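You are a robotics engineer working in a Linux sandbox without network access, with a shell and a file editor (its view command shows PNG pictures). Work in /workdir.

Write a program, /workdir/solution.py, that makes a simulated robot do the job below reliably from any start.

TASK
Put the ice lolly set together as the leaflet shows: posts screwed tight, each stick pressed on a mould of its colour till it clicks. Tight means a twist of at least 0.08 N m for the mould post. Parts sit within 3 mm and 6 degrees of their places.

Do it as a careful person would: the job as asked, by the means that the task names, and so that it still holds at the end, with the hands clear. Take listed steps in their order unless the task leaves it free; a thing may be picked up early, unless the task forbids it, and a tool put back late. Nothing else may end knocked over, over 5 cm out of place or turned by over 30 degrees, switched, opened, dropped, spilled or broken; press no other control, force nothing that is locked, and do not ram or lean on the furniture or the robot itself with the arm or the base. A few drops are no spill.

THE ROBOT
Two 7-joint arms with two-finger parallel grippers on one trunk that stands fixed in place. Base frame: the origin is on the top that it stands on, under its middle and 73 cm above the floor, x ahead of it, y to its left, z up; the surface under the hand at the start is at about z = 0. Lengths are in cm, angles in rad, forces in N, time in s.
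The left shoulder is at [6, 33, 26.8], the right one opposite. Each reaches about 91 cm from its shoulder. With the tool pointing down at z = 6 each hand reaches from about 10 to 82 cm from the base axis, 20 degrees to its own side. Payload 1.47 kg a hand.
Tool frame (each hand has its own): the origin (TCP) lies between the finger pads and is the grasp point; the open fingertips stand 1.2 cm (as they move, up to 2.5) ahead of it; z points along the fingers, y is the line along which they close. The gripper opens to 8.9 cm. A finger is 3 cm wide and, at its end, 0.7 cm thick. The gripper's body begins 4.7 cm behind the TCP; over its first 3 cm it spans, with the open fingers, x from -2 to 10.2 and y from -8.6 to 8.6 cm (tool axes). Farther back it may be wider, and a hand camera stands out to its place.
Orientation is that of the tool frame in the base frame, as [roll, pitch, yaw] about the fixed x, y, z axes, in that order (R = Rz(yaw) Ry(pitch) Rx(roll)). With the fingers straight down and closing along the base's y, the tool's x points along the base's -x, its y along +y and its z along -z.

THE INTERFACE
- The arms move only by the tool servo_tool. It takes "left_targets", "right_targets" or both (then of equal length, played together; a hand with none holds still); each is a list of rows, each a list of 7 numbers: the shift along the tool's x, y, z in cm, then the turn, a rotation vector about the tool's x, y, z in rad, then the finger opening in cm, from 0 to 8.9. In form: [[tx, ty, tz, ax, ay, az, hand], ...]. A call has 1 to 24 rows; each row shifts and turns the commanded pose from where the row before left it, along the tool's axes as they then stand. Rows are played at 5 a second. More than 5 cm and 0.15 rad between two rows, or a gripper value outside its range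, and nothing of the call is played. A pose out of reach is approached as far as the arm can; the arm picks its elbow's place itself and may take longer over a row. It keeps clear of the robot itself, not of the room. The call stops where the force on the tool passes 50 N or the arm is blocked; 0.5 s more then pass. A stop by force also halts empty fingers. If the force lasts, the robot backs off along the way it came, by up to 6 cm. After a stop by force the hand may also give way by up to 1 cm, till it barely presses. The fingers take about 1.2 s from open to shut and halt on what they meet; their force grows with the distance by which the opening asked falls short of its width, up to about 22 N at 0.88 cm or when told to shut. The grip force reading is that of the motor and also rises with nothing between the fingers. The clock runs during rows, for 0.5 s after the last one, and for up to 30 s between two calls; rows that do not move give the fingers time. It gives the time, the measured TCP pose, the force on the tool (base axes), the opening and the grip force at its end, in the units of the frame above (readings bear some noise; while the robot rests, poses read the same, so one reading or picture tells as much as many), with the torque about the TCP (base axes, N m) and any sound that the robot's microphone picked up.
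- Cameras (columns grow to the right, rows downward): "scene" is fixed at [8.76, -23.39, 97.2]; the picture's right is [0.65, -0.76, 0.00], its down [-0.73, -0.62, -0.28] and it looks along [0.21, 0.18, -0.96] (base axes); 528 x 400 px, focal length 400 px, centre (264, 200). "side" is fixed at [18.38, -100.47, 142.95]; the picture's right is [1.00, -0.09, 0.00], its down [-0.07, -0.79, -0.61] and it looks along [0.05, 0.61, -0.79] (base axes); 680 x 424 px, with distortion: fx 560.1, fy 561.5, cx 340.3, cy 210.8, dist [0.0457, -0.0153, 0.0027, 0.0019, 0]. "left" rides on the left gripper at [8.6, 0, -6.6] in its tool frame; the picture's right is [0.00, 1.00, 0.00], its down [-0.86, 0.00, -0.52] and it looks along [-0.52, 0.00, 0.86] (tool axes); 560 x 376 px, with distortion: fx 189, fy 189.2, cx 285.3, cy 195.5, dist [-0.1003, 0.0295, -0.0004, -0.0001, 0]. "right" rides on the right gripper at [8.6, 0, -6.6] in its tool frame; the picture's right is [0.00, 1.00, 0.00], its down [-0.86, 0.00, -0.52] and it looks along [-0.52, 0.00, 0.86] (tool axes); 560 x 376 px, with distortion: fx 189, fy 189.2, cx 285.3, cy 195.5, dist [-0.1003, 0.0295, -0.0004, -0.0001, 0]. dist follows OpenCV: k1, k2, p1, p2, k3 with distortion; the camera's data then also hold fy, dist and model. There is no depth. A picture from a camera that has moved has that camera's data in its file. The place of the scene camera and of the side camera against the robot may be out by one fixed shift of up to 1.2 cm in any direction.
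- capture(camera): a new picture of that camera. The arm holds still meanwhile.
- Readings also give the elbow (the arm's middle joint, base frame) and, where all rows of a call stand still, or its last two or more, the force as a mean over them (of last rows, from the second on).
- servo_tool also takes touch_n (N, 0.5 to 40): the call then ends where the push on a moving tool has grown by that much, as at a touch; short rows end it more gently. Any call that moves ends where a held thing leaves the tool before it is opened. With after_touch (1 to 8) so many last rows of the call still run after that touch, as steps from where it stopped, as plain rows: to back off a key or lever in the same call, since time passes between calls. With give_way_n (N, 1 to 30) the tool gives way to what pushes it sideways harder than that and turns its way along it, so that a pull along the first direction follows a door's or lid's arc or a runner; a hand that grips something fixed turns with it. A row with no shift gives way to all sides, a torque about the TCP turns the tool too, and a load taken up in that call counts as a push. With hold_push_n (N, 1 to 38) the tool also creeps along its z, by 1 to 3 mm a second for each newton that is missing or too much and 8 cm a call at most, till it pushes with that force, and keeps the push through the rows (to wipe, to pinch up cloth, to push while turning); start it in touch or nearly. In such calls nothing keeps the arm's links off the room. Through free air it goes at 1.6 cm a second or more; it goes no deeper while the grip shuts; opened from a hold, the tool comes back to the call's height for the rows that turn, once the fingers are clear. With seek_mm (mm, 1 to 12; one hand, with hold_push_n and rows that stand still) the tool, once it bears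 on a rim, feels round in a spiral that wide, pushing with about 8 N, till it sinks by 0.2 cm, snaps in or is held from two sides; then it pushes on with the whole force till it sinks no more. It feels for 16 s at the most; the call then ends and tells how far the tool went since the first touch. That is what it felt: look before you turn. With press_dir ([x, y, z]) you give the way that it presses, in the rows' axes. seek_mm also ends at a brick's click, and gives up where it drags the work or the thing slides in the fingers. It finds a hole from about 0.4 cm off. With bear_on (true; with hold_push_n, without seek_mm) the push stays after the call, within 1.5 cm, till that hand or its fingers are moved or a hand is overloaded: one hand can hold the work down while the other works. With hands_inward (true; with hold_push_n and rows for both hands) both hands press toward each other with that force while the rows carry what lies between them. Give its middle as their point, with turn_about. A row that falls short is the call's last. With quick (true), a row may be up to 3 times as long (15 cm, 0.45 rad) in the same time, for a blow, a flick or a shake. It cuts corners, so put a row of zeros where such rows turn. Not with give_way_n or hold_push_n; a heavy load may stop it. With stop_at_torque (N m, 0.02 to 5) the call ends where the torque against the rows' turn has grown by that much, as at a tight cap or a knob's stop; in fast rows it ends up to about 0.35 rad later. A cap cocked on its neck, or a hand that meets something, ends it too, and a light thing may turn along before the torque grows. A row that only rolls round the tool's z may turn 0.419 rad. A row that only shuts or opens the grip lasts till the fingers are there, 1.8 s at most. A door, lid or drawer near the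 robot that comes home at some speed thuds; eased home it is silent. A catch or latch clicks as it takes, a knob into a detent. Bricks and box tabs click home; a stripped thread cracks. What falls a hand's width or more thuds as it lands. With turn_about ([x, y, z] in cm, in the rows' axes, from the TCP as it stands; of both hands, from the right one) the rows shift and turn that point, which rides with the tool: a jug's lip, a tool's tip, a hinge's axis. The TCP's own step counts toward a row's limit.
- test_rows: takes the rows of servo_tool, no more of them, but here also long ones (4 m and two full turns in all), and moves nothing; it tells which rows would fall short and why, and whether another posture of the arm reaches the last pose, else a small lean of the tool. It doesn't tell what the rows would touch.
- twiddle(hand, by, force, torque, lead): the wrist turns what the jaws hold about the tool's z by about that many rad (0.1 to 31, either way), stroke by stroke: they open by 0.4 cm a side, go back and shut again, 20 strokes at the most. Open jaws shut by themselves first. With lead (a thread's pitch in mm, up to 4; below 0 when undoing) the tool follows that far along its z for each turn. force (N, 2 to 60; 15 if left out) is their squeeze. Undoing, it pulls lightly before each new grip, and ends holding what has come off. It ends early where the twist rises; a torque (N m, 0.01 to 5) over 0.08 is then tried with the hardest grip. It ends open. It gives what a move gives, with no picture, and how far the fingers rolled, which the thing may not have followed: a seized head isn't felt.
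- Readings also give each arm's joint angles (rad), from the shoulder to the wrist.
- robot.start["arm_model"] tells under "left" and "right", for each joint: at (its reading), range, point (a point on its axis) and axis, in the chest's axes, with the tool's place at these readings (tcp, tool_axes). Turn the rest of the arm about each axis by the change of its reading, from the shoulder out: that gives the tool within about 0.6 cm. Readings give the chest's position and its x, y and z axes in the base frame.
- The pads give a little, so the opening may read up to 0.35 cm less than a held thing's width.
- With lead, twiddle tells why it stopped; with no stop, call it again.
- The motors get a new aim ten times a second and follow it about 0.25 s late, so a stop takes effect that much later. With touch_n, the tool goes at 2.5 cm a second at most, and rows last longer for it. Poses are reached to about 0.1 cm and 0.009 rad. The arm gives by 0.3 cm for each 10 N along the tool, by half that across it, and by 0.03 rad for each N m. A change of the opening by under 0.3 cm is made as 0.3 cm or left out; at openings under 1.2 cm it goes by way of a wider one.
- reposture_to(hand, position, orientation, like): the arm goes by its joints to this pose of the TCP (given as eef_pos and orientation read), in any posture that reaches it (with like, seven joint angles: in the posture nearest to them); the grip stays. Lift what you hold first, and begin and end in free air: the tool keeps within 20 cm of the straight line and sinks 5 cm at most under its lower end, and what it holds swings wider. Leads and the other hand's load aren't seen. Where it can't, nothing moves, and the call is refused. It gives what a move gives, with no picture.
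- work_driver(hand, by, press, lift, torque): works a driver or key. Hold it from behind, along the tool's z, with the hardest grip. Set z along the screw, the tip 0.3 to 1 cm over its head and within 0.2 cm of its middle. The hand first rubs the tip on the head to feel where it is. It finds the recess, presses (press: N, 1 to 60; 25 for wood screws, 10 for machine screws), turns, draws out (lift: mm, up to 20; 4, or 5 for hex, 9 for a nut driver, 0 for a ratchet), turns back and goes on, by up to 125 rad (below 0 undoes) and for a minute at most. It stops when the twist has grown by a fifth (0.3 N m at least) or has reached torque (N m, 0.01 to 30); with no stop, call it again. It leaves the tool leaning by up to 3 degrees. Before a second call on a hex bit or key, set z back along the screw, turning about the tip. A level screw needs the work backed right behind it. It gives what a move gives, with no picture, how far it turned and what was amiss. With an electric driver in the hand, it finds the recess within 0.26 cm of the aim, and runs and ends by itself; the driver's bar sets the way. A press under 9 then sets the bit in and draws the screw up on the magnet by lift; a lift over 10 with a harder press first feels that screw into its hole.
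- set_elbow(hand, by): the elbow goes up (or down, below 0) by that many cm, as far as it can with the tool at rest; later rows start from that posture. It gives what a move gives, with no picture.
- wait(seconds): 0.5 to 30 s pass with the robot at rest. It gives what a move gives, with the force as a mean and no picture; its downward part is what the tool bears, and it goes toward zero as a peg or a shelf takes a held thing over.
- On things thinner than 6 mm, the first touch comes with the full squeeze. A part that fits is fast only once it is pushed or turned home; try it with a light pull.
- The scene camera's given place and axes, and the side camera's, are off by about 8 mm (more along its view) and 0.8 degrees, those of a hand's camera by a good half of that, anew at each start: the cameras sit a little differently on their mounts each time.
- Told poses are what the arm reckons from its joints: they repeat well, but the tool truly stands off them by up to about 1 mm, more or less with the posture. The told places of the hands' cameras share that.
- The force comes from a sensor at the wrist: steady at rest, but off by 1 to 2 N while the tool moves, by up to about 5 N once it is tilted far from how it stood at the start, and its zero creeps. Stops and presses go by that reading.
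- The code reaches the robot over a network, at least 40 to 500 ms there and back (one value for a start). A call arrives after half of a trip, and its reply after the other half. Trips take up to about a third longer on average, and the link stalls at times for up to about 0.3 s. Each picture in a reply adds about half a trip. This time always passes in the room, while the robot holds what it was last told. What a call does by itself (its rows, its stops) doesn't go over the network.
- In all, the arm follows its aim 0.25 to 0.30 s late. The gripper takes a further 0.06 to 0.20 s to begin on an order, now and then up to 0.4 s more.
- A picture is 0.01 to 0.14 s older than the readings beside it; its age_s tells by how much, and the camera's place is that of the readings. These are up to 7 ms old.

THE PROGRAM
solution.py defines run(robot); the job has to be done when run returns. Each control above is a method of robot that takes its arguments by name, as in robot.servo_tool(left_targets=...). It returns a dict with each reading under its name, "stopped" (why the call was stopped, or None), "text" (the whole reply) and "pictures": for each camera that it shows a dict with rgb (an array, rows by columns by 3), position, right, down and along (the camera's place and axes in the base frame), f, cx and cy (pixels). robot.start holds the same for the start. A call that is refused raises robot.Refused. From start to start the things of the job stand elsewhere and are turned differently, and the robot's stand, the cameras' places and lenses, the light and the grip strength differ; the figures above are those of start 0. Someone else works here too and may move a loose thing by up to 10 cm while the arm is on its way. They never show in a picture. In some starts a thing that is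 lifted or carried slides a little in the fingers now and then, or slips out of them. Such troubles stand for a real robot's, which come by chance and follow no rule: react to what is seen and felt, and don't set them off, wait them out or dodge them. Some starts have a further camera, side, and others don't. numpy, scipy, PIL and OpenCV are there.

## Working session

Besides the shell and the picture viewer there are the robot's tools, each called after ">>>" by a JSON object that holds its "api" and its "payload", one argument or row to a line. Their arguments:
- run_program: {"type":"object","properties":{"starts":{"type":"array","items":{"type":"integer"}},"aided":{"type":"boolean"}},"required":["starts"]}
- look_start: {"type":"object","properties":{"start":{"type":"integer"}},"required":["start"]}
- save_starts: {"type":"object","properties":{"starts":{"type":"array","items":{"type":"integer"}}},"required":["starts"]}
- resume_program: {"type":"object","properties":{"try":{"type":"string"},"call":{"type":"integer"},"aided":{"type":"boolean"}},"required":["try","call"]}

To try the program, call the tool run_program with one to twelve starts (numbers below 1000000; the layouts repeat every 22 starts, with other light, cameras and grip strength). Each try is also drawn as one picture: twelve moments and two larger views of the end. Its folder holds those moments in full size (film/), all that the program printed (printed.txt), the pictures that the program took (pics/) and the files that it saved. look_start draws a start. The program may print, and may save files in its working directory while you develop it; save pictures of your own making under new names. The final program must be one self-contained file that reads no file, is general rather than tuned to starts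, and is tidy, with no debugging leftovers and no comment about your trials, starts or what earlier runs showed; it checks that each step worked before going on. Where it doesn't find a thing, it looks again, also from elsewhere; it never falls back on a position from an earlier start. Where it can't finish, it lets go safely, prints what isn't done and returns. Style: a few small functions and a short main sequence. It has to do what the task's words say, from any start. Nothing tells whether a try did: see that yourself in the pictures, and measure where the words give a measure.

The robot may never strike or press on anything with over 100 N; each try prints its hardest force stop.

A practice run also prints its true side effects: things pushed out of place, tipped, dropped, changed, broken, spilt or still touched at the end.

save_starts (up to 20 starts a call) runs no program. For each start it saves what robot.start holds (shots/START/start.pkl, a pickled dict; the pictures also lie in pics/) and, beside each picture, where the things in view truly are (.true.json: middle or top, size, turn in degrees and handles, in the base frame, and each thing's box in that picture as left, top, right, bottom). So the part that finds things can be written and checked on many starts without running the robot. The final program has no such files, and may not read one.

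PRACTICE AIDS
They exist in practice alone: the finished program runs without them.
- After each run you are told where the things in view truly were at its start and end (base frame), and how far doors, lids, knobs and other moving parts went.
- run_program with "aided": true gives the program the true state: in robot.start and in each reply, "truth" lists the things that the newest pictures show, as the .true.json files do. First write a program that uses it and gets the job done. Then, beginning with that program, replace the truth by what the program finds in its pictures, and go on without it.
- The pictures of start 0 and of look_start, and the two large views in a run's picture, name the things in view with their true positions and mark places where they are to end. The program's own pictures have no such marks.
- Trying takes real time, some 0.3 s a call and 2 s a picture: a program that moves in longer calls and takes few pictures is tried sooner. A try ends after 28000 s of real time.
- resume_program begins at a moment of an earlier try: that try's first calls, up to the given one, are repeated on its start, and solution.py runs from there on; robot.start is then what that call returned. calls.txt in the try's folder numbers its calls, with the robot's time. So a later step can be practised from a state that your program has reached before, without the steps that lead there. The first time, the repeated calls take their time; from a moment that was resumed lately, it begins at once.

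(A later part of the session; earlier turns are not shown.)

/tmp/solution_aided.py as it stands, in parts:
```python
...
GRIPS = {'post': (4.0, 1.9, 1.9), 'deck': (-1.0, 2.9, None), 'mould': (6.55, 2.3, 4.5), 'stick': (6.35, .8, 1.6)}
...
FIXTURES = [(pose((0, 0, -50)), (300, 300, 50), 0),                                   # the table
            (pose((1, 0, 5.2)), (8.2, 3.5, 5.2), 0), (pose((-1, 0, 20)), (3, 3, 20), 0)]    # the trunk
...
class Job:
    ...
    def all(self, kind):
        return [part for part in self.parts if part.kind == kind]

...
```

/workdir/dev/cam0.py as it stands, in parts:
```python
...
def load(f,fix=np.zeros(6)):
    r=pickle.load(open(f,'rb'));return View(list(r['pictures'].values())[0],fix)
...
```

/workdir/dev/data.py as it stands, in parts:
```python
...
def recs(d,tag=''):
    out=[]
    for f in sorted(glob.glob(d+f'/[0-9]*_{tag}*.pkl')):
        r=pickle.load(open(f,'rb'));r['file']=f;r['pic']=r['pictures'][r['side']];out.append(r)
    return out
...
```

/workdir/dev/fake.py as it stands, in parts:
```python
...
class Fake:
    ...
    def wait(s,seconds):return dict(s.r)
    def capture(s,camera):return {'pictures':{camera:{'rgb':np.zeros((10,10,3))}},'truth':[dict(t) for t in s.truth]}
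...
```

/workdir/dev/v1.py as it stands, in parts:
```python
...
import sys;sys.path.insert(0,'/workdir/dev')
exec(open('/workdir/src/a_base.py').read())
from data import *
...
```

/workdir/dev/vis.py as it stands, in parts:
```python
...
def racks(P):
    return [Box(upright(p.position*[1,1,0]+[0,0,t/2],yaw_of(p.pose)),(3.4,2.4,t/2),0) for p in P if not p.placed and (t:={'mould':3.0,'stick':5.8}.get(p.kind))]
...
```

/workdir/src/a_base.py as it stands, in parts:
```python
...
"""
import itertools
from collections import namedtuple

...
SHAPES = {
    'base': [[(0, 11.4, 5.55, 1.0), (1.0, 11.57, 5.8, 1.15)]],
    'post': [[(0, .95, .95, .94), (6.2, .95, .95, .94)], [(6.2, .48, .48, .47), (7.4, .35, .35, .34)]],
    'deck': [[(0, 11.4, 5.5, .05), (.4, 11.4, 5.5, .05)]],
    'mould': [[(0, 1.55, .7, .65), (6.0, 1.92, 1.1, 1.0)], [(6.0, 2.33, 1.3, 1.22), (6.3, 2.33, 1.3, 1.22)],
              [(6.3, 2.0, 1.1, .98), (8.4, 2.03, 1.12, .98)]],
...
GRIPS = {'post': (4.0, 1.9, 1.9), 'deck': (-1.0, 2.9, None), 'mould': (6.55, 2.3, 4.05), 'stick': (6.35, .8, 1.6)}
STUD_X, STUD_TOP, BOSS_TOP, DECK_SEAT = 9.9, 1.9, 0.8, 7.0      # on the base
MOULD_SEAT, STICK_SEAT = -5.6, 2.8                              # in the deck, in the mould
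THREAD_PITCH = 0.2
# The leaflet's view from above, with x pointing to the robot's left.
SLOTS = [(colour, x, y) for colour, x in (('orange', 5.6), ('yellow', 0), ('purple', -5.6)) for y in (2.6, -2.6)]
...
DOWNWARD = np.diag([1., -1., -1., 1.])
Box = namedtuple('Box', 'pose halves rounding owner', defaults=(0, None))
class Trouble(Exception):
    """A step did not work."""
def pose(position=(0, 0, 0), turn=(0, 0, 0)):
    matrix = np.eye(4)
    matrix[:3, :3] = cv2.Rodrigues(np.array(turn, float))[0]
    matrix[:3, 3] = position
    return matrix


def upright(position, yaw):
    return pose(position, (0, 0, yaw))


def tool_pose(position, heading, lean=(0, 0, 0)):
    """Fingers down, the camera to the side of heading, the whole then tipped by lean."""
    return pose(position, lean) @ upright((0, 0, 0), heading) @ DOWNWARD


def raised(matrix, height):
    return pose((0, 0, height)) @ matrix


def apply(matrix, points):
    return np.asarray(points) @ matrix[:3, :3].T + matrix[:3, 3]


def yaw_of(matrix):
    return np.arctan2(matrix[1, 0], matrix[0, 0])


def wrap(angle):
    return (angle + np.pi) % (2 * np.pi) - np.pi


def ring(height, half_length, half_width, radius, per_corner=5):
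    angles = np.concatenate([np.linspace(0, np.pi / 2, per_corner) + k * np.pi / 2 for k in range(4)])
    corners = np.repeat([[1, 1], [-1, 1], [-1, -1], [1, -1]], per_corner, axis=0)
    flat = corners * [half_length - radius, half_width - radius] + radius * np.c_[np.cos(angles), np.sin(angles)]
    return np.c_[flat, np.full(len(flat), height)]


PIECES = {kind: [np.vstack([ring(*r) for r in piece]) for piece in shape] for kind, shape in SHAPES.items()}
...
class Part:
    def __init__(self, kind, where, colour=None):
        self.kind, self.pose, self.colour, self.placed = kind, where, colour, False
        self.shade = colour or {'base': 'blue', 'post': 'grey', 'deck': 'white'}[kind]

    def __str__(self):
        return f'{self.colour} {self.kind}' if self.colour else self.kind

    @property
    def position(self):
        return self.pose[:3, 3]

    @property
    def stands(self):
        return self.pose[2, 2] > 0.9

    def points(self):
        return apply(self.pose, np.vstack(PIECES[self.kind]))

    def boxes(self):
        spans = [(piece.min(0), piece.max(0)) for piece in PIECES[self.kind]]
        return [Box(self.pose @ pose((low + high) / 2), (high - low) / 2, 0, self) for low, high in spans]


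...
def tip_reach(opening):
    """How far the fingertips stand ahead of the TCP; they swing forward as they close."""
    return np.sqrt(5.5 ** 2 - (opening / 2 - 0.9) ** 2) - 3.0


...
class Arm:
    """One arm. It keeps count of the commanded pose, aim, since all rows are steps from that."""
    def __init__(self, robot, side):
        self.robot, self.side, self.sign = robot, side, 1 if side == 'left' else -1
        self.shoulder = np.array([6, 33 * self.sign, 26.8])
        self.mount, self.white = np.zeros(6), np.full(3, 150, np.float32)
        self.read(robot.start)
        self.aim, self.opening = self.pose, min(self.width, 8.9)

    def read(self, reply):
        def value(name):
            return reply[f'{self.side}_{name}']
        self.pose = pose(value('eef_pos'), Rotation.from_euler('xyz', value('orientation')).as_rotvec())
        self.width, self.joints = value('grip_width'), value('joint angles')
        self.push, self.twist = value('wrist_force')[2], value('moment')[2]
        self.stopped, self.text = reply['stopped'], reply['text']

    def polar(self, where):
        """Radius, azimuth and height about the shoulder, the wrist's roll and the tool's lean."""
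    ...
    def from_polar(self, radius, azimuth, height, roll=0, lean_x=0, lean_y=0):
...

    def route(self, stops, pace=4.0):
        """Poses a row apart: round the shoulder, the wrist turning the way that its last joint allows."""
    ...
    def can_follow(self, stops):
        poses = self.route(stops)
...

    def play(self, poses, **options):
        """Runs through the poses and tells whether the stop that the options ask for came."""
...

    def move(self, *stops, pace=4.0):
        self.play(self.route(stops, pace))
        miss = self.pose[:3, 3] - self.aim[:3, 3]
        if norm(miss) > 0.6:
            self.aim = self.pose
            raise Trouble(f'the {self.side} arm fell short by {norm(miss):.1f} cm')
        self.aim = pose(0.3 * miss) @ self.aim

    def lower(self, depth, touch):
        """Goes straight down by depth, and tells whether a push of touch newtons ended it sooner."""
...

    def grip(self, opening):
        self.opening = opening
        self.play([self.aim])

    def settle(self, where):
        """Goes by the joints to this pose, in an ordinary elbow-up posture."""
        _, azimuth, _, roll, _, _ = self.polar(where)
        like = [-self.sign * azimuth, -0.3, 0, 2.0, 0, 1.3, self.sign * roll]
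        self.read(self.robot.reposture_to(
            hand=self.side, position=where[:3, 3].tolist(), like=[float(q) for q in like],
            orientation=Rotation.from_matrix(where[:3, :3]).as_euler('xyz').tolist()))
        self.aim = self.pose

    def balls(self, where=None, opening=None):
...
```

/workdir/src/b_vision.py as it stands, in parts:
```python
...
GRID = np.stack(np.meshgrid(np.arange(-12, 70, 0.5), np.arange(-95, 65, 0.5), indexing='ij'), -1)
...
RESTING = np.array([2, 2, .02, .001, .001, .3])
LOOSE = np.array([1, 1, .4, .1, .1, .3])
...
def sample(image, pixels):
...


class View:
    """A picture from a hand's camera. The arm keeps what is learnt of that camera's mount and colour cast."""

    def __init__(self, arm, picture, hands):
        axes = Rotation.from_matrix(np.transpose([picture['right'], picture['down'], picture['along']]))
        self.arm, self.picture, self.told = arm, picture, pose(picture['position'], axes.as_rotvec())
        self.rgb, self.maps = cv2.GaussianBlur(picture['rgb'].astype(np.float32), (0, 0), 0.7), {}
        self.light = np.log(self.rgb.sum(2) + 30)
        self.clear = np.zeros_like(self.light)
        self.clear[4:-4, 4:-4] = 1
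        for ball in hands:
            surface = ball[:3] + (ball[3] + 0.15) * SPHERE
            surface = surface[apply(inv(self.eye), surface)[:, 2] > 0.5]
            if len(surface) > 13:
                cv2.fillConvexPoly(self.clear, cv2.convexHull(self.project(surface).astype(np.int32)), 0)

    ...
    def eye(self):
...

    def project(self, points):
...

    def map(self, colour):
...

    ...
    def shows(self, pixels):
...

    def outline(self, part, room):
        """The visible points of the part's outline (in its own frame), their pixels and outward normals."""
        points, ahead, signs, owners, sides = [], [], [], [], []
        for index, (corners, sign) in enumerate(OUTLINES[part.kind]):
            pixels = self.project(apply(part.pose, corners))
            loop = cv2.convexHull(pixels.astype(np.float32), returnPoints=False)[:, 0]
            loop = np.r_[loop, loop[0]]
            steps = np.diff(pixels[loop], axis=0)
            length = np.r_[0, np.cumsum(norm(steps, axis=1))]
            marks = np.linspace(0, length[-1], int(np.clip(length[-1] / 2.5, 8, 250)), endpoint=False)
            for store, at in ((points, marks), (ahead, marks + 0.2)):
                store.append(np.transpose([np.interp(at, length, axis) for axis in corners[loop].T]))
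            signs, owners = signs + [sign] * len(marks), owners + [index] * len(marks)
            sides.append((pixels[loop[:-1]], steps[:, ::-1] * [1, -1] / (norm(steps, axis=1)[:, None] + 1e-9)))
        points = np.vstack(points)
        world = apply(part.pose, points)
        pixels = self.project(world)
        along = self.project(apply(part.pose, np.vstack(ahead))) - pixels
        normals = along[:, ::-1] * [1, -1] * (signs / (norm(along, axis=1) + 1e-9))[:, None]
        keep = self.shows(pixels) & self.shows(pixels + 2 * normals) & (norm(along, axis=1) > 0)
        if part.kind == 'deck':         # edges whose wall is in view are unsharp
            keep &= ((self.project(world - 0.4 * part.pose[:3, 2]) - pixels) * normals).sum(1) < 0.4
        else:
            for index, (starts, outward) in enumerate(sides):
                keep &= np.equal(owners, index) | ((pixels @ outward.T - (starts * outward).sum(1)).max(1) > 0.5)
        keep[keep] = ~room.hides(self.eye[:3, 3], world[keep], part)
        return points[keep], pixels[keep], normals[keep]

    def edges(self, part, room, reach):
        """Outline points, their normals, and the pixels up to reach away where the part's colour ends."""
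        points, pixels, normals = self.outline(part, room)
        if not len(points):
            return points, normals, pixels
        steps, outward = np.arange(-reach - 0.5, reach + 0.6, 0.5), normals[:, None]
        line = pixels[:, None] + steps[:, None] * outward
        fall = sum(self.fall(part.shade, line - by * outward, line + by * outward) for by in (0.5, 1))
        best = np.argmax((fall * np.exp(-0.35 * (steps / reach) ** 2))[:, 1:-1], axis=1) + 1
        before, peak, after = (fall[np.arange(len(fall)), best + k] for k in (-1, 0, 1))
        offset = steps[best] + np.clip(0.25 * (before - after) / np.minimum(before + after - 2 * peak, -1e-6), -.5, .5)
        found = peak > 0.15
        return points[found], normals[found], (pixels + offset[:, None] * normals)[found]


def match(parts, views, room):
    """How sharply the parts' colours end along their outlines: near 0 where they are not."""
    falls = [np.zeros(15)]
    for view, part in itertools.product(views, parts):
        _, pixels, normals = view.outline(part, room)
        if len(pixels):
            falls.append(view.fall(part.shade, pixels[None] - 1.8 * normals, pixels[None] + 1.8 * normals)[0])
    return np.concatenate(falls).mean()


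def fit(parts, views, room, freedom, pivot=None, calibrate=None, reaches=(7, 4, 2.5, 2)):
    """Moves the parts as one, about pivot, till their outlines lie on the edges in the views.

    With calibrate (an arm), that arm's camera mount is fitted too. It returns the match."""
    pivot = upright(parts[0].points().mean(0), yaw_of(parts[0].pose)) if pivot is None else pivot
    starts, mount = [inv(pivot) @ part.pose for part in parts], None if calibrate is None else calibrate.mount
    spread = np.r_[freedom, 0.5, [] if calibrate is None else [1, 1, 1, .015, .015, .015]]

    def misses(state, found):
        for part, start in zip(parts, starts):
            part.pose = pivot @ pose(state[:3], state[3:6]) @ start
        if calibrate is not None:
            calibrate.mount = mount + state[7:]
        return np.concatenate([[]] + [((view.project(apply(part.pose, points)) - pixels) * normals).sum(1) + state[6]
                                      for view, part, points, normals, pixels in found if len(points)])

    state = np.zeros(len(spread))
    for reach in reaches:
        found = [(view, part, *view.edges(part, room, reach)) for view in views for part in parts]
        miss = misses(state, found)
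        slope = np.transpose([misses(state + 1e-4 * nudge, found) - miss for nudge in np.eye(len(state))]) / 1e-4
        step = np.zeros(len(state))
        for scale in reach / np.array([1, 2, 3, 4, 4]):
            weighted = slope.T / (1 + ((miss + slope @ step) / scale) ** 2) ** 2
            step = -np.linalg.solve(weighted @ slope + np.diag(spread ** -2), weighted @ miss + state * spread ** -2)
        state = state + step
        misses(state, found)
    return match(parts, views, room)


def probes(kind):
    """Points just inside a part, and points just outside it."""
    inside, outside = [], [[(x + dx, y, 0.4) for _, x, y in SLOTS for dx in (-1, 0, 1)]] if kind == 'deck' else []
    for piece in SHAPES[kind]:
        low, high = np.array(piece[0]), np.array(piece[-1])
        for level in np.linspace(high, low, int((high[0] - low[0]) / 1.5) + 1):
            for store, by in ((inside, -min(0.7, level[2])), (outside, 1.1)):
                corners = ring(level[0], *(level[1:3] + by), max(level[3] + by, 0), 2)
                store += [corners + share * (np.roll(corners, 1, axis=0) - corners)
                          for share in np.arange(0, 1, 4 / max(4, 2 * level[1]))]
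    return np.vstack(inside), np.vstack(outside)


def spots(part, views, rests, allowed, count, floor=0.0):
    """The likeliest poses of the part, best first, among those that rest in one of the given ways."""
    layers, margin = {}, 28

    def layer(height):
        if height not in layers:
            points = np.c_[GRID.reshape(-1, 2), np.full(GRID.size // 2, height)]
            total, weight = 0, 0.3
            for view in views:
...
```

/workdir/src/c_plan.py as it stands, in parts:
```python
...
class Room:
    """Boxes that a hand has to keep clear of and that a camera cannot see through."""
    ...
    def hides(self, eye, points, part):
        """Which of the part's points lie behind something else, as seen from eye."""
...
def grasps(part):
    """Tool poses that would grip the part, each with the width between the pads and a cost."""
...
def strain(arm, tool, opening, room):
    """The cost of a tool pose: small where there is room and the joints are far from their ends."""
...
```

```bash
cd /workdir && cp -r src /tmp/src_bak && python - <<'E'
s=open('src/a_base.py').read()
s=s.replace('''STUD_X, STUD_TOP, BOSS_TOP, DECK_SEAT = 9.9, 1.9, 0.8, 7.0      # on the base
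MOULD_SEAT, STICK_SEAT = -5.6, 2.8                              # in the deck, in the mould
THREAD_PITCH = 0.2
''','''SEAT_HEIGHTS = {'post': 0.8, 'deck': 7.0, 'mould': 1.4, 'stick': 4.2}
STUD_X, THREAD_PITCH, THREAD_ANGLE = 9.9, 0.2, 18.7
''')
s=s.replace('''def ring(''','''def drift(before, after):
    """How far a part has gone between two poses, a turn of 0.15 rad counting as 1 cm."""
    step = inv(before) @ after
    return norm(step[:3, 3]) + Rotation.from_matrix(step[:3, :3]).magnitude() / 0.15


def ring(''')
s=s.replace('''    def __init__(self, kind, where, colour=None):
        self.kind, self.pose, self.colour, self.placed = kind, where, colour, False
        self.shade = colour or {'base': 'blue', 'post': 'grey', 'deck': 'white'}[kind]

    def __str__(self):
        return f'{self.colour} {self.kind}' if self.colour else self.kind
''','''    def __init__(self, kind, colour, where=None, rack=0.0):
        self.kind, self.colour, self.pose = kind, colour, where
        self.rack = rack                # the top of the rack that it was found in
        self.placed, self.turned = kind == 'base', 0.0

    def __str__(self):
        return f'{self.colour} {self.kind}'
''')
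s=s.replace('''    @property
    def stands(self):''','''    @property
    def middle(self):
        return apply(self.pose, (0, 0, SHAPES[self.kind][-1][-1][0] / 2))

    @property
    def stands(self):''')
s=s.replace('''        self.read(robot.start)
''','''        self.load = self.held = self.source = None      # the part in the fingers, how it sits there, where it lay
        self.read(robot.start)
''')
s=s.replace('''    def move(self, *stops, pace=4.0):
        self.play(self.route(stops, pace))
        miss = self.pose[:3, 3] - self.aim[:3, 3]
        if norm(miss) > 0.6:
            self.aim = self.pose
            raise Trouble(f'the {self.side} arm fell short by {norm(miss):.1f} cm')
        self.aim = pose(0.3 * miss) @ self.aim
''','''    def move(self, *stops):
        for stop in stops:
            try:
                self.play(self.route([stop]))
            except Trouble:
                if self.stopped:
                    raise
                self.raise_elbow()
                self.play(self.route([stop]))
        miss = self.pose[:3, 3] - self.aim[:3, 3]
        if norm(miss) > 0.6:
            self.aim = self.pose
            raise Trouble(f'the {self.side} arm fell short by {norm(miss):.1f} cm')
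        self.aim = pose(0.3 * miss) @ self.aim
''')
s=s.replace('''    def grip(self, opening):''','''    def seek(self):
        """Feels round for the hole whose rim the held part bears on."""
        self.play([self.aim] * 4, hold_push_n=8, seek_mm=4)
        self.aim = self.pose

    def grip(self, opening):''')
s=s.replace('''    def settle(self, where):''','''    def raise_elbow(self):
        self.read(self.robot.set_elbow(hand=self.side, by=20))
        self.aim = self.pose

    def settle(self, where):''')
open('src/a_base.py','w').write(s)

s=open('src/b_vision.py').read()
s=s.replace('part.shade','part.colour')
s=s.replace('def __init__(self, arm, picture, hands):','def __init__(self, arm, picture, hands, room):')
s=s.replace('''        self.arm, self.picture, self.told = arm, picture, pose(picture['position'], axes.as_rotvec())
''','''        self.arm, self.picture, self.room = arm, picture, room
        self.told = pose(picture['position'], axes.as_rotvec())
''')
s=s.replace('def outline(self, part, room):','def outline(self, part):').replace('def edges(self, part, room, reach):','def edges(self, part, reach):')
s=s.replace('self.outline(part, room)','self.outline(part)').replace('view.outline(part, room)','view.outline(part)').replace('view.edges(part, room, reach)','view.edges(part, reach)')
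s=s.replace('~room.hides(','~self.room.hides(').replace('(parts, views, room)','(parts, views)').replace('def fit(parts, views, room, freedom','def fit(parts, views, freedom')
s=s.replace('''(norm(along, axis=1) > 0)
''','''(norm(along, axis=1) > 0)
        keep &= (world[:, 2] > part.rack) | (part.rack == 0)
''')
s=s.replace("upright(parts[0].points().mean(0), yaw_of(parts[0].pose))","pose(parts[0].middle)")
a=s.index('def spots(')
s=s[:a]+'''def spots(kind, colour, views, rests, allowed, count):
    """Where the views, laid over one another, look most like such a part: count scored guesses for each rest."""
    margin = 28

    @functools.cache
    def layer(height):
        points = np.c_[GRID.reshape(-1, 2), np.full(GRID.size // 2, height)]
        total, weight = 0, 0.3
        for view in views:
            pixels = view.project(points).reshape(GRID.shape)
            seen = sample(view.clear, pixels)
            total, weight = total + seen * sample(view.map(colour), pixels), weight + seen
        return np.pad(total / weight, margin)

    turns = 36 if kind in ('base', 'deck') else 12
    for rest, rack in rests:
        poses = [upright((0, 0, 0), turn * np.pi / turns) @ rest for turn in range(turns)]
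        scores = np.zeros((turns, *GRID.shape[:2]), np.float32)
        for score, where in zip(scores, poses):
            for points, sign in zip(probes(kind), (1, -1)):
                points = apply(where, points)
                points = points[points[:, 2] >= rack + 0.2 * (rack > 0)]
                for x, y, z in np.round(points * [2, 2, 1] + [margin, margin, 0]).astype(int):
                    score += layer(z)[x:x + score.shape[0], y:y + score.shape[1]] * (sign / len(points))
        best = np.where(allowed, scores.max(0), -1)
        for _ in range(count):
            cell = np.unravel_index(best.argmax(), best.shape)
            where = pose((*GRID[cell], 0)) @ poses[scores[:, cell[0], cell[1]].argmax()]
            yield best[cell], Part(kind, colour, where, rack)
            best[norm(GRID - GRID[cell], axis=2) < 3] = -1


def nearest(views, part, count=5):
    """The closest views that have the part in them."""
    showing = [view for view in views if view.shows(view.project(part.middle[None]))[0]]
    return sorted(showing, key=lambda view: norm(view.eye[:3, 3] - part.middle))[:count]
'''
s=s.replace('''def probes(kind):''','''@functools.cache
def probes(kind):''')
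open('src/b_vision.py','w').write(s)
s=open('src/a_base.py').read().replace('import itertools\n','import functools\nimport itertools\n');open('src/a_base.py','w').write(s)
E
cat > src/d_bench.py <<'E'


# ------------------------------------------------------------------------------------ finding the parts

def lying(height, tilt, half_length):
    """The rests of a part on its side, its top to either end."""
    rest = pose((0, half_length, height), (np.pi / 2 + tilt, 0, 0))
    return [(rest, 0), (upright((0, 0, 0), np.pi) @ rest, 0)]


# The ways in which a loose part may rest, each with the top of the rack that it then stands in.
RESTS = {'deck': [(pose((0, 0, 2)), 0), (pose(), 0)], 'post': [(pose(), 0), *lying(.95, 0, 3.7)],
         'mould': [(pose((0, 0, .6)), 3.0), *lying(.7, -.1, 4.2)],
         'stick': [(pose((0, 0, .8)), 5.8), *lying(2.75, .23, 5.0)]}
SEEN = 0.3      # the least match of a part that is really there


class Bench:
    """What is known of the table, and how the arms get about over it."""

    def __init__(self, robot):
        self.robot = robot
        self.arms = self.left, self.right = Arm(robot, 'left'), Arm(robot, 'right')
        self.base, self.deck = Part('base', 'blue'), Part('deck', 'white')
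        self.parts = [self.base, self.deck, *(Part(kind, colour) for kind in ('mould', 'stick') for colour, _, _ in SLOTS),
                      Part('post', 'grey'), Part('post', 'grey')]
        self.centre, self.furniture, self.racks = None, [], {}
        self.sights, self.steadying = [], False

    def other(self, arm):
        return self.right if arm is self.left else self.left

    def built(self):
        return [part for part in self.parts if part.placed]

    def loose(self, kind):
        return [part for part in self.parts if part.kind == kind and not part.placed]

    def seats(self, part):
        """The part's free places, turned in each way that it may sit there, in the base's frame."""
        places = {'post': [(STUD_X, 0), (-STUD_X, 0)], 'deck': [(0, 0)]}.get(part.kind)
        places = places or [(x, y) for colour, x, y in SLOTS if colour == part.colour]
        taken = [apply(inv(self.base.pose), p.position)[:2] for p in self.built() if p.kind == part.kind]
        turns = 6 if part.kind == 'post' else 2
        return [upright((*place, SEAT_HEIGHTS[part.kind]), 2 * np.pi * turn / turns)
                for place in places if all(norm(other - place) > 2 for other in taken) for turn in range(turns)]

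    def boxes(self, without=None):
        return [box for part in self.parts if part.pose is not None and part is not without for box in part.boxes()]

    def room(self, arm, without=None, own_column=True):
        other = self.other(arm)
        boxes = FIXTURES + self.furniture + list(self.racks.values()) + self.boxes(without)
        boxes.append(Box(pose(other.shoulder * [1, 1, .5]), (0, 0, 16), 4.8))
        if own_column:
            boxes.append(Box(pose(arm.shoulder * [1, 1, .5]), (0, 0, 16), 8))
        if self.steadying and arm is self.right:
            boxes += [Box(pose(ball[:3]), (0, 0, 0), ball[3] - 0.3) for ball in other.balls()]
        return Room(boxes)

    def travel(self, arm, goal):
        """Goes up, across and down to the goal, as low as leaves room for the hand and its load."""
        room, tried = self.room(arm, arm.load, own_column=False), []
        cargo = np.zeros((0, 3)) if arm.load is None else apply(arm.held, np.vstack(PIECES[arm.load.kind]))
        for height in np.arange(min(arm.aim[2, 3], goal[2, 3], 39), 40, 1.5):
            ends = [raised(end, max(0, height - end[2, 3])) for end in (arm.aim, goal)]
            way = arm.route(ends, 2.5)[len(arm.route(ends[:1], 2.5)) - 1:]
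            gap = min(room.gap(np.vstack([arm.balls(p), np.c_[apply(p, cargo), np.zeros(len(cargo))]])) for p in way)
            tried.append((min(gap, 0.9) - 0.005 * height, ends))
            if gap > 0.9:
                break
        stops = [arm.aim, *max(tried, key=lambda entry: entry[0])[1], goal]
        arm.move(*[b for a, b in zip(stops, stops[1:]) if not np.allclose(a, b)] or [goal])

    def park(self, arm):
        spot = arm.from_polar(38, 0.95 * arm.sign, 36, np.clip(arm.polar(arm.aim)[3], -1.6, 1.6))
        if norm(spot[:3, 3] - arm.aim[:3, 3]) > 5:
            self.travel(arm, spot)
            if abs(arm.joints[2]) > 0.3:
                arm.settle(spot)

    def make_way(self, arm):
        if not self.steadying:
            self.park(self.other(arm))

    def look(self, arm, where=None):
        if where is not None:
            self.travel(arm, where)
        if arm.load:
            arm.load.pose = arm.pose @ arm.held
        hands = arm.balls(arm.pose, min(arm.width, 8.9))[:-2]
        if self.steadying:
            hands = np.vstack([hands, self.other(arm).balls()])
        picture = self.robot.capture(camera=arm.side)['pictures'][arm.side]
        return View(arm, picture, hands, Room(FIXTURES[1:] + self.boxes()))

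    def survey(self):
        """Looks the table over, again from elsewhere if need be, till all parts are found."""
        views = []
        for x, z in ((33, 38), (23, 30), (42, 30)):
            for arm, ys in ((self.left, (22, 2)), (self.right, (-48, -22))):
                self.make_way(arm)
                arm.opening = 8.9
                views += [self.look(arm, tool_pose((x, y, z), 0)) for y in ys]
            try:
                views += self.calibrate(views) if self.centre is None else []
                return self.find_all(views)
            except Trouble as trouble:
                why = trouble
        raise why

    def calibrate(self, views):
        """Finds the deck, and learns each camera's mount and colour cast from close views of it."""
        for arm in self.arms:
            arm.mount = np.zeros(6)
            arm.white[:] = 1.6 * np.median([np.median(view.rgb[:200]) for view in views if view.arm is arm])
        deck, close = self.deck, []
        self.find([deck], views, RESTS['deck'][:1], np.ones(GRID.shape[:2], bool))
        leaflet = pose(deck.position * [1, 1, 0] + [7.5, 0, 0], (0, 0.66, 0)) @ pose((5, 0, 17))
        self.furniture = [Box(leaflet, (5, 24, 17))]
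        self.furniture += [Box(deck.pose @ pose((x, 0, -1)), (1, 5, 1)) for x in (-7.8, 7.8)]       # the deck's rest
        for arm in self.arms[::-1]:
            self.make_way(arm)
            fit([deck], [view for view in views if view.arm is arm], RESTING)
            own = [self.look(arm, where) for where in self.round_deck(arm)]
            if fit([deck], own, RESTING * [1, 1, .1, 1, 1, 1], calibrate=arm, reaches=(14, 9, 6, 3, 2, 2)) < 0.45:
                raise Trouble('the deck is not found')
            line = apply(deck.pose, [(x, 0, 0.4) for x in np.linspace(-8, 8, 30)])
            arm.white = np.median(np.vstack([sample(view.rgb, view.project(line)[None])[0] for view in own]), 0)
            close += own
        self.centre = deck.position
        return close

    def round_deck(self, arm):
        azimuth = arm.polar(self.deck.pose @ DOWNWARD)[1]
        for roll, side, height in ((-1.6, 0, 15), (0, 4, 17), (1.6, 0, 15), (0.4, -6, 13)):
            spot = apply(upright(self.deck.position, azimuth + roll), (-3, side, height))
            radius, *rest = arm.polar(tool_pose(spot, azimuth + roll))
            yield arm.from_polar(min(radius, 66), *rest)

    def find_all(self, views):
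        known = self.find_set(views)
        for (kind, _), group in itertools.groupby([p for p in self.parts if not p.placed], lambda p: (p.kind, p.colour)):
            group = list(group)
            for view in views:
                view.room = Room(FIXTURES[1:] + [box for part in known for box in part.boxes()])
            self.find(group, views, RESTS[kind], self.vacant(known, 14 if kind == 'post' else 6.5))
            known += group
        for kind in ('mould', 'stick'):
            self.note_rack([part for part in self.loose(kind) if part.rack])

    def vacant(self, known, depth):
        """The cells of the grid that are in front of the leaflet and not taken by a known part."""
        allowed = (abs(GRID[..., 1] - self.centre[1]) < 50) & (GRID[..., 0] < self.centre[0] + depth)
        for part in known:
            if part is not self.base:
                local = (GRID - part.middle[:2]) @ part.pose[:2, :2] if part is self.deck else GRID - part.middle[:2]
                allowed &= (abs(local) > ((12, 6) if part is self.deck else 2.2)).any(2)
        return allowed

    def find(self, group, views, rests, allowed):
        """Gives these like parts the likeliest poses; one that slipped may also have fallen into its place."""
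        kind, colour = group[0].kind, group[0].colour
        guesses = list(spots(kind, colour, views, rests, allowed, len(group) + 2))
        if self.sights and not (kind in ORDER[1:] and self.loose(ORDER[ORDER.index(kind) - 1])):
            guesses += [(0.4, Part(kind, colour, raised(self.base.pose @ seat, height)))
                        for seat in self.seats(group[0]) if seat[0, 0] > 0.99 for height in CAUGHT[kind]]
        ranked = []
        for score, guess in guesses:
            quality = fit([guess], nearest(views, guess), RESTING if guess.stands else LOOSE, reaches=(5, 3, 2))
            ranked += [(score + quality, guess)] if quality > SEEN else []
        for part in group:
            if not ranked:
                raise Trouble(f'a {part} is not found')
            best = max(ranked, key=lambda entry: entry[0])[1]
            part.pose, part.rack = best.pose, best.rack
            ranked = [entry for entry in ranked if norm((entry[1].middle - best.middle)[:2]) > 3.5]

    def note_rack(self, parts):
        """Parts in one rack are turned alike; the rack round each of them is in the way from now on."""
        yaw = np.angle(sum(np.exp(2j * yaw_of(part.pose)) for part in parts)) / 2
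        for part in parts:
            part.pose = upright(part.position, yaw)
            self.racks[part] = Box(upright((*part.position[:2], part.rack / 2), yaw), (3.4, 2.4, part.rack / 2))

    def find_set(self, views):
        """Finds what is built so far, which may have been moved as a whole, and returns its parts."""
        built, top = self.built(), self.deck if self.deck.placed else self.base
        offsets = [np.eye(4) if part is top else inv(top.pose) @ part.pose for part in built]
        rest = pose((0, 0, SEAT_HEIGHTS['deck'] if self.deck.placed else 0))
        allowed = np.ones(GRID.shape[:2], bool) if self.centre is None else self.vacant([], 0)
        best, facing = (0, None), np.pi / 2 if top.pose is None else yaw_of(top.pose)
        for score, guess in spots(top.kind, top.colour, views, [(rest, 0)], allowed, 2):
            where = upright(guess.position, facing + wrap(2 * (yaw_of(guess.pose) - facing)) / 2)
            copies = [Part(part.kind, part.colour, where @ offset) for part, offset in zip(built, offsets)]
            for view in views:
                view.room = Room(FIXTURES[1:] + [box for part in copies for box in part.boxes()])
            quality = fit(copies, nearest(views, guess) or views, RESTING)
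            if quality > SEEN and score + quality > best[0]:
                best = score + quality, copies
        if best[1] is None:
            raise Trouble(f'the {top} is not found')
        for part, copy in zip(built, best[1]):
            part.pose = copy.pose
        return built

    def track(self, view):
        """Follows what is built so far in a new view, and tells whether it has stayed put."""
        built, before = self.built(), [part.pose for part in self.built()]
        if fit(built, [view], RESTING, reaches=(12, 7, 4, 2.5, 2)) < 0.42:
            for part, where in zip(built, before):
                part.pose = where
            self.find_set([view])
        stayed = drift(before[0], self.base.pose) < 0.7
        self.sights = [view] + (self.sights[:2] if stayed else [])
        if len(self.sights) > 1:
            fit(built, self.sights, RESTING, reaches=(3, 2))
        return stayed
E
```

```text
(no output)
```

```bash
cd /workdir && python - <<'E'
s=open('src/d_bench.py').read()
s=s.replace('''SEEN = 0.3      # the least match of a part that is really there
''','''# How far above its seat a part may stick that is let go of there.
CAUGHT = {'post': [0.4], 'deck': [0], 'mould': [0], 'stick': [0, 1.1, 2.2, 3.3]}
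SEEN = 0.3      # the least match of a part that is really there


def screen(views, parts):
    """Tells the views which parts may hide others."""
    room = Room(FIXTURES[1:] + [box for part in parts for box in part.boxes()])
    for view in views:
        view.room = room
''')
s=s.replace('''        self.centre, self.furniture, self.racks = None, [], {}
        self.sights, self.steadying = [], False
''','''        self.centre, self.furniture, self.neighbour = None, [], []
        self.sights = []            # the views of the set since it was last touched
        self.pending = None         # the part last taken up and the seat that it was meant for
        self.steadying = False
''')
s=s.replace('''    def boxes(self, without=None):
        return [box for part in self.parts if part.pose is not None and part is not without for box in part.boxes()]
''','''    def found(self):
        return [part for part in self.parts if part.pose is not None]
''')
s=s.replace('''        boxes = FIXTURES + self.furniture + list(self.racks.values()) + self.boxes(without)
''','''        boxes = FIXTURES + self.furniture + self.neighbour
        boxes += [box for part in self.found() if part is not without for box in part.boxes()]
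''')
s=s.replace('''        picture = self.robot.capture(camera=arm.side)['pictures'][arm.side]
        return View(arm, picture, hands, Room(FIXTURES[1:] + self.boxes()))
''','''        view = View(arm, self.robot.capture(camera=arm.side)['pictures'][arm.side], hands)
        screen([view], self.found())
        return view
''')
s=s.replace('''            for view in views:
                view.room = Room(FIXTURES[1:] + [box for part in known for box in part.boxes()])
''','''            screen(views, known)
''')
s=s.replace('''            self.note_rack([part for part in self.loose(kind) if part.rack])
''','''            self.note_rack([part for part in self.loose(kind) if part.rack])
        if not self.neighbour:      # someone else's things stand to the left of the moulds
            edge = max(part.position[1] for part in self.loose('mould')) + 14
            self.neighbour = [Box(pose((40, edge + 30, 10)), (40, 30, 10))]
        self.sights = []
''')
s=s.replace('''        if self.sights and not (kind in ORDER[1:] and self.loose(ORDER[ORDER.index(kind) - 1])):
            guesses += [(0.4, Part(kind, colour, raised(self.base.pose @ seat, height)))
                        for seat in self.seats(group[0]) if seat[0, 0] > 0.99 for height in CAUGHT[kind]]
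''','''        if self.pending and self.pending[0] in group:
            guesses += [(0.4, Part(kind, colour, raised(self.base.pose @ self.pending[1], by))) for by in CAUGHT[kind]]
''')
s=s.replace('''            self.racks[part] = Box(upright((*part.position[:2], part.rack / 2), yaw), (3.4, 2.4, part.rack / 2))''','''            self.furniture.append(Box(upright((*part.position[:2], part.rack / 2), yaw), (3.4, 2.4, part.rack / 2)))''')
a=s.index('    def find_set(');
s=s[:a]+'''    def find_set(self, views):
        """Finds what is built so far, which may have been moved as a whole, and returns its parts."""
        built, top = self.built(), self.deck if self.deck.placed else self.base
        rest = pose((0, 0, SEAT_HEIGHTS['deck'] if self.deck.placed else 0))
        facing, ranked = np.pi / 2 if top.pose is None else yaw_of(top.pose), []

        def put(where):
            for part in built:
                part.pose = part.pose if part is top else where @ inv(top.pose) @ part.pose
            top.pose = where
            screen(views, built)

        for score, guess in spots(top.kind, top.colour, views, [(rest, 0)], self.vacant([], 6.5), 2):
            put(upright(guess.position, facing + wrap(2 * (yaw_of(guess.pose) - facing)) / 2))
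            quality = fit(built, nearest(views, top) or views, RESTING)
            ranked.append((score + quality, quality, top.pose))
        _, quality, where = max(ranked, key=lambda entry: entry[0])
        put(where)
        if quality < SEEN:
            raise Trouble(f'the {top} is not found')
        return built

    def track(self, view):
        """Follows what is built so far in a new view, and tells whether it has stayed put."""
        built, before = self.built(), self.base.pose
        if fit(built, [view], RESTING, reaches=(12, 7, 4, 2.5, 2)) < 0.42:
            self.find_set([view])
        screen([view], self.found())
        stayed = drift(before, self.base.pose) < 0.7
        self.sights = [view] + (self.sights[:2] if stayed else [])
        fit(built, self.sights, RESTING, reaches=(3, 2))
        return stayed
'''
open('src/d_bench.py','w').write(s)
s=open('src/b_vision.py').read()
s=s.replace('def __init__(self, arm, picture, hands, room):','def __init__(self, arm, picture, hands):').replace('= arm, picture, room\n','= arm, picture, None\n')
open('src/b_vision.py','w').write(s)
E
cat > src/e_job.py <<'E'


# ------------------------------------------------------------------------------------ the job

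# From how high above its seat a part is lowered, and below which height it is in.
ENTRIES = {'post': (2.0, 0.65), 'deck': (2.0, 0.45), 'mould': (6.8, 0.9), 'stick': (6.4, 4.9)}


class Job(Bench):
    def options(self, part, arms):
        """The ways to take the part to a free seat, the easiest first."""
        seats, found = self.seats(part), []
        for arm in arms:
            room = self.room(arm, part)
            for pick, width, cost in grasps(part):
                cost += strain(arm, pick, width + 1.4, room) + 0.3 * self.parked(arm)
                for seat in seats if cost < np.inf else []:
                    place = self.base.pose @ seat @ inv(part.pose) @ pick
                    (reach, _, _, roll, _, _), source = arm.polar(place), arm.polar(pick)
                    total = cost + strain(arm, place, width + 1.0, room) + 0.1 * abs(roll - source[3])
                    total += 2 * (norm((place - pick)[:2, 3]) > 1)
                    if part.kind == 'post':
                        total += 0.5 * max(0, 18.5 - reach) + 0.01 * source[0]
                    found += [(total, arm, pick, width, place, seat)] if total < np.inf else []
        return [option[1:] for option in sorted(found, key=lambda option: option[0])]

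    def plan(self, part, arms):
        refused = []
        for arm, pick, width, place, seat in self.options(part, arms):
            if len(refused) > 40 or any(pick is other for other in refused):
                continue
            self.make_way(arm)
            if abs(arm.joints[2]) > 0.8:
                arm.raise_elbow()
            if not arm.can_follow([raised(pick, 8), pick]):
                refused.append(pick)
            elif not arm.can_follow([raised(pick, 8), raised(place, 7), place]):
                refused.append(place)
            else:
                return arm, pick, width, seat
        raise Trouble(f'no hand can take the {part} to its place')

    def approach(self, part, arms):
        """Brings a hand over the part and looks, anew if the part is not quite where it was thought."""
        for _ in range(4):
            arm, pick, width, seat = self.plan(part, arms)
            arm.opening, before = width + 1.4, part.pose
            if fit([part], [self.look(arm, raised(pick, 8))], RESTING) < SEEN:
                break
            if drift(before, part.pose) < 1:
                return arm, part.pose @ inv(before) @ pick, width, seat
        raise Trouble(f'the {part} is not where it was')

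    def take(self, part, arms):
        arm, pick, width, seat = self.approach(part, arms)
        arm.move(raised(pick, 4))
        if arm.lower(4, 5):
            raise Trouble(f'the fingers met something on the way to the {part}')
        arm.grip(0)
        if abs(arm.width - width) > 0.4:
            raise Trouble(f'the {part} is not in the fingers')
        arm.load, arm.source, arm.held = part, part.pose, inv(arm.pose) @ part.pose
        arm.held[1, 3] -= apply(arm.held, (0, 0, max(GRIPS[part.kind][0], 0)))[1]      # the fingers centre it
        self.pending, part.rack = (part, seat), 0
        return arm, seat

    def offset(self, arm, seat):
        """Where the held part is, seen from its seat."""
        return (inv(self.base.pose @ seat) @ arm.pose @ arm.held)[:3, 3]

    def regard(self, arm, view):
        """Sees whether the held part has slid in the fingers."""
        part = arm.load
        before, freedom = part.pose, [.15, .15, 1, .02, .02, .005] if part is self.deck else [.03, .03, 1, .005, .005, .005]
        quality = fit([part], [view], np.array(freedom), pivot=pose(arm.pose[:3, 3]), reaches=(12, 7, 4, 2.5, 2))
        if quality > SEEN and (part is self.deck or drift(before, part.pose) > 0.25):
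            arm.held = inv(arm.pose) @ part.pose

    def line_up(self, arm, seat, height):
        """Carries the held part to this height over its seat, checking both by sight."""
        if arm.load is self.deck:       # it will hide the base
            self.track(self.look(arm, raised(arm.aim, 9)))
        for _ in range(3):
            view = self.look(arm, raised(self.base.pose @ seat @ inv(arm.held), height + 1))
            self.regard(arm, view)
            if arm.load is self.deck or self.track(view):
                return arm.move(raised(self.base.pose @ seat @ inv(arm.held), height))
        raise Trouble('the set does not stay put')

    def bring(self, part, arms):
        """Takes the part and enters it into its seat."""
        arm, seat = self.take(part, arms)
        height, inside = ENTRIES[part.kind]
        depth = inside - 0.4 if part.kind == 'stick' else -0.4
        if norm(self.offset(arm, seat)[:2]) > 0.7 or self.offset(arm, seat)[2] > inside:
            self.turned = 0
            self.line_up(arm, seat, height)
            arm.lower(height - depth, 3.5)
        for _ in range(2):
            if self.offset(arm, seat)[2] > inside:
                arm.seek()
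                arm.lower(max(self.offset(arm, seat)[2] - depth, 0.2), 3.5)
        if self.offset(arm, seat)[2] > inside + 0.25:
            raise Trouble(f'the {part} does not go into its place')
        return arm, seat

    def let_go(self, arm):
        arm.play([arm.pose])
        arm.load = None
        arm.grip(min(8.9, arm.width + 1.1))
        arm.move(raised(arm.aim, 7))

    def finish(self, arm, part, seat):
        """Lets go, and sees that the part is in its seat."""
        self.let_go(arm)
        part.pose, self.sights = self.base.pose @ seat, []
        part.placed, view = True, self.look(arm)
        try:
            self.track(view)
            if match([part], [view]) < 0.2:
                raise Trouble(f'the {part} does not sit in its place')
        except Trouble:
            part.placed = False
            raise
        self.pending = None

    def screw(self, arm, post):
        """Turns the post home, stroke by stroke, till the twist has twice stopped the hand."""
        (radius, azimuth, *_), height, room = arm.polar(arm.pose), arm.aim[2, 3], self.room(arm, post)
        height += self.turned * THREAD_PITCH / (2 * np.pi)

        def at(roll, push=0.0):
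            return arm.from_polar(radius, azimuth, height - push - self.turned * THREAD_PITCH / (2 * np.pi), roll)

        def rolls(end, step):
            start = arm.polar(arm.aim)[3]
            return np.linspace(start, end, int(abs(end - start) / step) + 2)[1:]

        span, stops, almost = 0.6, 0, THREAD_ANGLE - 2.7
        while span < 1.95 and all(strain(arm, at(side * (span + 0.2)), 3, room) < 9 for side in (1, -1)):
            span += 0.2
        for _ in range(int(16 / span) + 5):
            start, near = arm.polar(arm.aim)[3], self.turned > almost - 0.1
            end, push, step = (-span, 0.7, 0.1) if near else (max(-span, start - almost + self.turned), 0.35, 0.4)
            arm.play([at(start, push)] * 2)
            stops += arm.play([at(roll, push) for roll in rolls(min(end, start), step)], stop_at_torque=0.14)
            now = arm.polar(arm.pose)[3]
            self.turned += start - now
            if stops >= 2 and self.turned > THREAD_ANGLE / 2:
                return
            if now < 0.6 - span:
                arm.play([at(now)])
                arm.grip(2.9)
                arm.play([at(roll) for roll in rolls(span, 0.41)])
                arm.grip(0)
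                if abs(arm.width - GRIPS['post'][1]) > 0.4:
                    break
        raise Trouble(f'the {post} does not come tight')

    def steady(self):
        """Rests the left fingertips on the deck's end, which would tip when a stick is pressed."""
        arm = self.left
        holds = [self.deck.pose @ upright((10.15 + 2 * turn, 0, 0.4), turn) @ tool_pose((0, 0, 0), 0, (0, lean, 0))
                 @ pose((-1.5, 0, -tip_reach(8.9))) for lean in (0.9, 0.72, 0.55) for turn in (0, -0.28)]
        radius, azimuth, *_ = arm.polar(holds[0])
        self.make_way(arm)
        arm.opening, ready = 8.9, arm.from_polar(max(radius - 6, 30), azimuth + 0.35, 28, 1.6)
        self.travel(arm, ready)
        arm.settle(ready)
        for hold in holds:
            if self.room(arm, self.deck).gap(arm.balls(hold)) > 0 and arm.can_follow([raised(hold, 8), hold]):
                self.travel(arm, raised(hold, 1.2))
                if not arm.lower(2, 3) or abs(arm.pose[2, 3] - hold[2, 3]) > 0.5:
                    raise Trouble('the deck is not felt where it was')
                arm.play([raised(arm.aim, -0.3)] * 2)
                self.steadying, self.sights = True, []
                return
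        raise Trouble('the left hand cannot steady the deck')

    def press(self, arm, stick, seat):
        arm.lower(self.offset(arm, seat)[2] + 0.3, 22)
        while 'snap' not in arm.text:
            if arm.push > 36 or (inv(self.base.pose @ seat) @ arm.aim @ arm.held)[2, 3] < -2.5:
                raise Trouble(f'the {stick} does not click')
            arm.play([raised(arm.aim, -0.2)] * 2)

    def next_part(self, kind):
        """The part that is half in already, else the one nearest to a shoulder."""
        def effort(part):
            begun = min(norm((part.position - (self.base.pose @ seat)[:3, 3])[:2]) for seat in self.seats(part)) < 1
            reach = min(norm((part.position - arm.shoulder)[:2]) for arm in self.arms)
            return not begun, -part.position[1] if kind == 'post' else reach
        return min(self.loose(kind), key=effort)

    def mount(self, kind):
        """Puts one more part of this kind into its place."""
        part = self.next_part(kind)
        if kind == 'stick' and not self.steadying:
            self.steady()
        upright_before = part.stands
        arm, seat = self.bring(part, [self.right] if kind == 'stick' else self.arms)
        if kind == 'post' and not upright_before:       # it cannot be turned in this grip
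            self.let_go(arm)
            part.pose = raised(self.base.pose @ seat, CAUGHT['post'][0])
            return self.mount(kind)
        if kind == 'post':
            arm.load = None
            self.screw(arm, part)
        if kind == 'stick':
            arm.load = None
            self.press(arm, part, seat)
        self.finish(arm, part, seat)

    def withdraw(self):
        """Puts back what is held and takes both hands out of the way."""
        for arm in self.arms[::-1]:
            arm.read(self.robot.wait(seconds=1))
            if arm.load and arm.width > 0.3:
                self.travel(arm, raised(arm.source @ inv(arm.held), 6.5))
                arm.lower(6.8, 4)
            if not self.parked(arm):
                self.let_go(arm)
                self.park(arm)
            arm.load = None
        self.steadying = False

    def attempt(self, step, *arguments):
        """Does the step; after a mishap it looks the table over afresh and tries again."""
        for tries in range(4):
            try:
                if tries:
                    self.withdraw()
                if tries or not self.neighbour:
                    self.survey()
                return step(*arguments)
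            except (Trouble, self.robot.Refused) as trouble:
                why = trouble
        raise Trouble(why)


def run(robot):
    job = Job(robot)
    try:
        job.attempt(job.wake)
        for kind in ('post', 'deck', 'mould', 'stick'):
            while job.loose(kind):
                job.attempt(job.mount, kind)
    except Trouble as why:
        print(f'Stopped, as {why}. Not in place:', ', '.join(str(part) for part in job.parts if not part.placed))
    job.attempt(job.withdraw)
E
```

```text
(no output)
```

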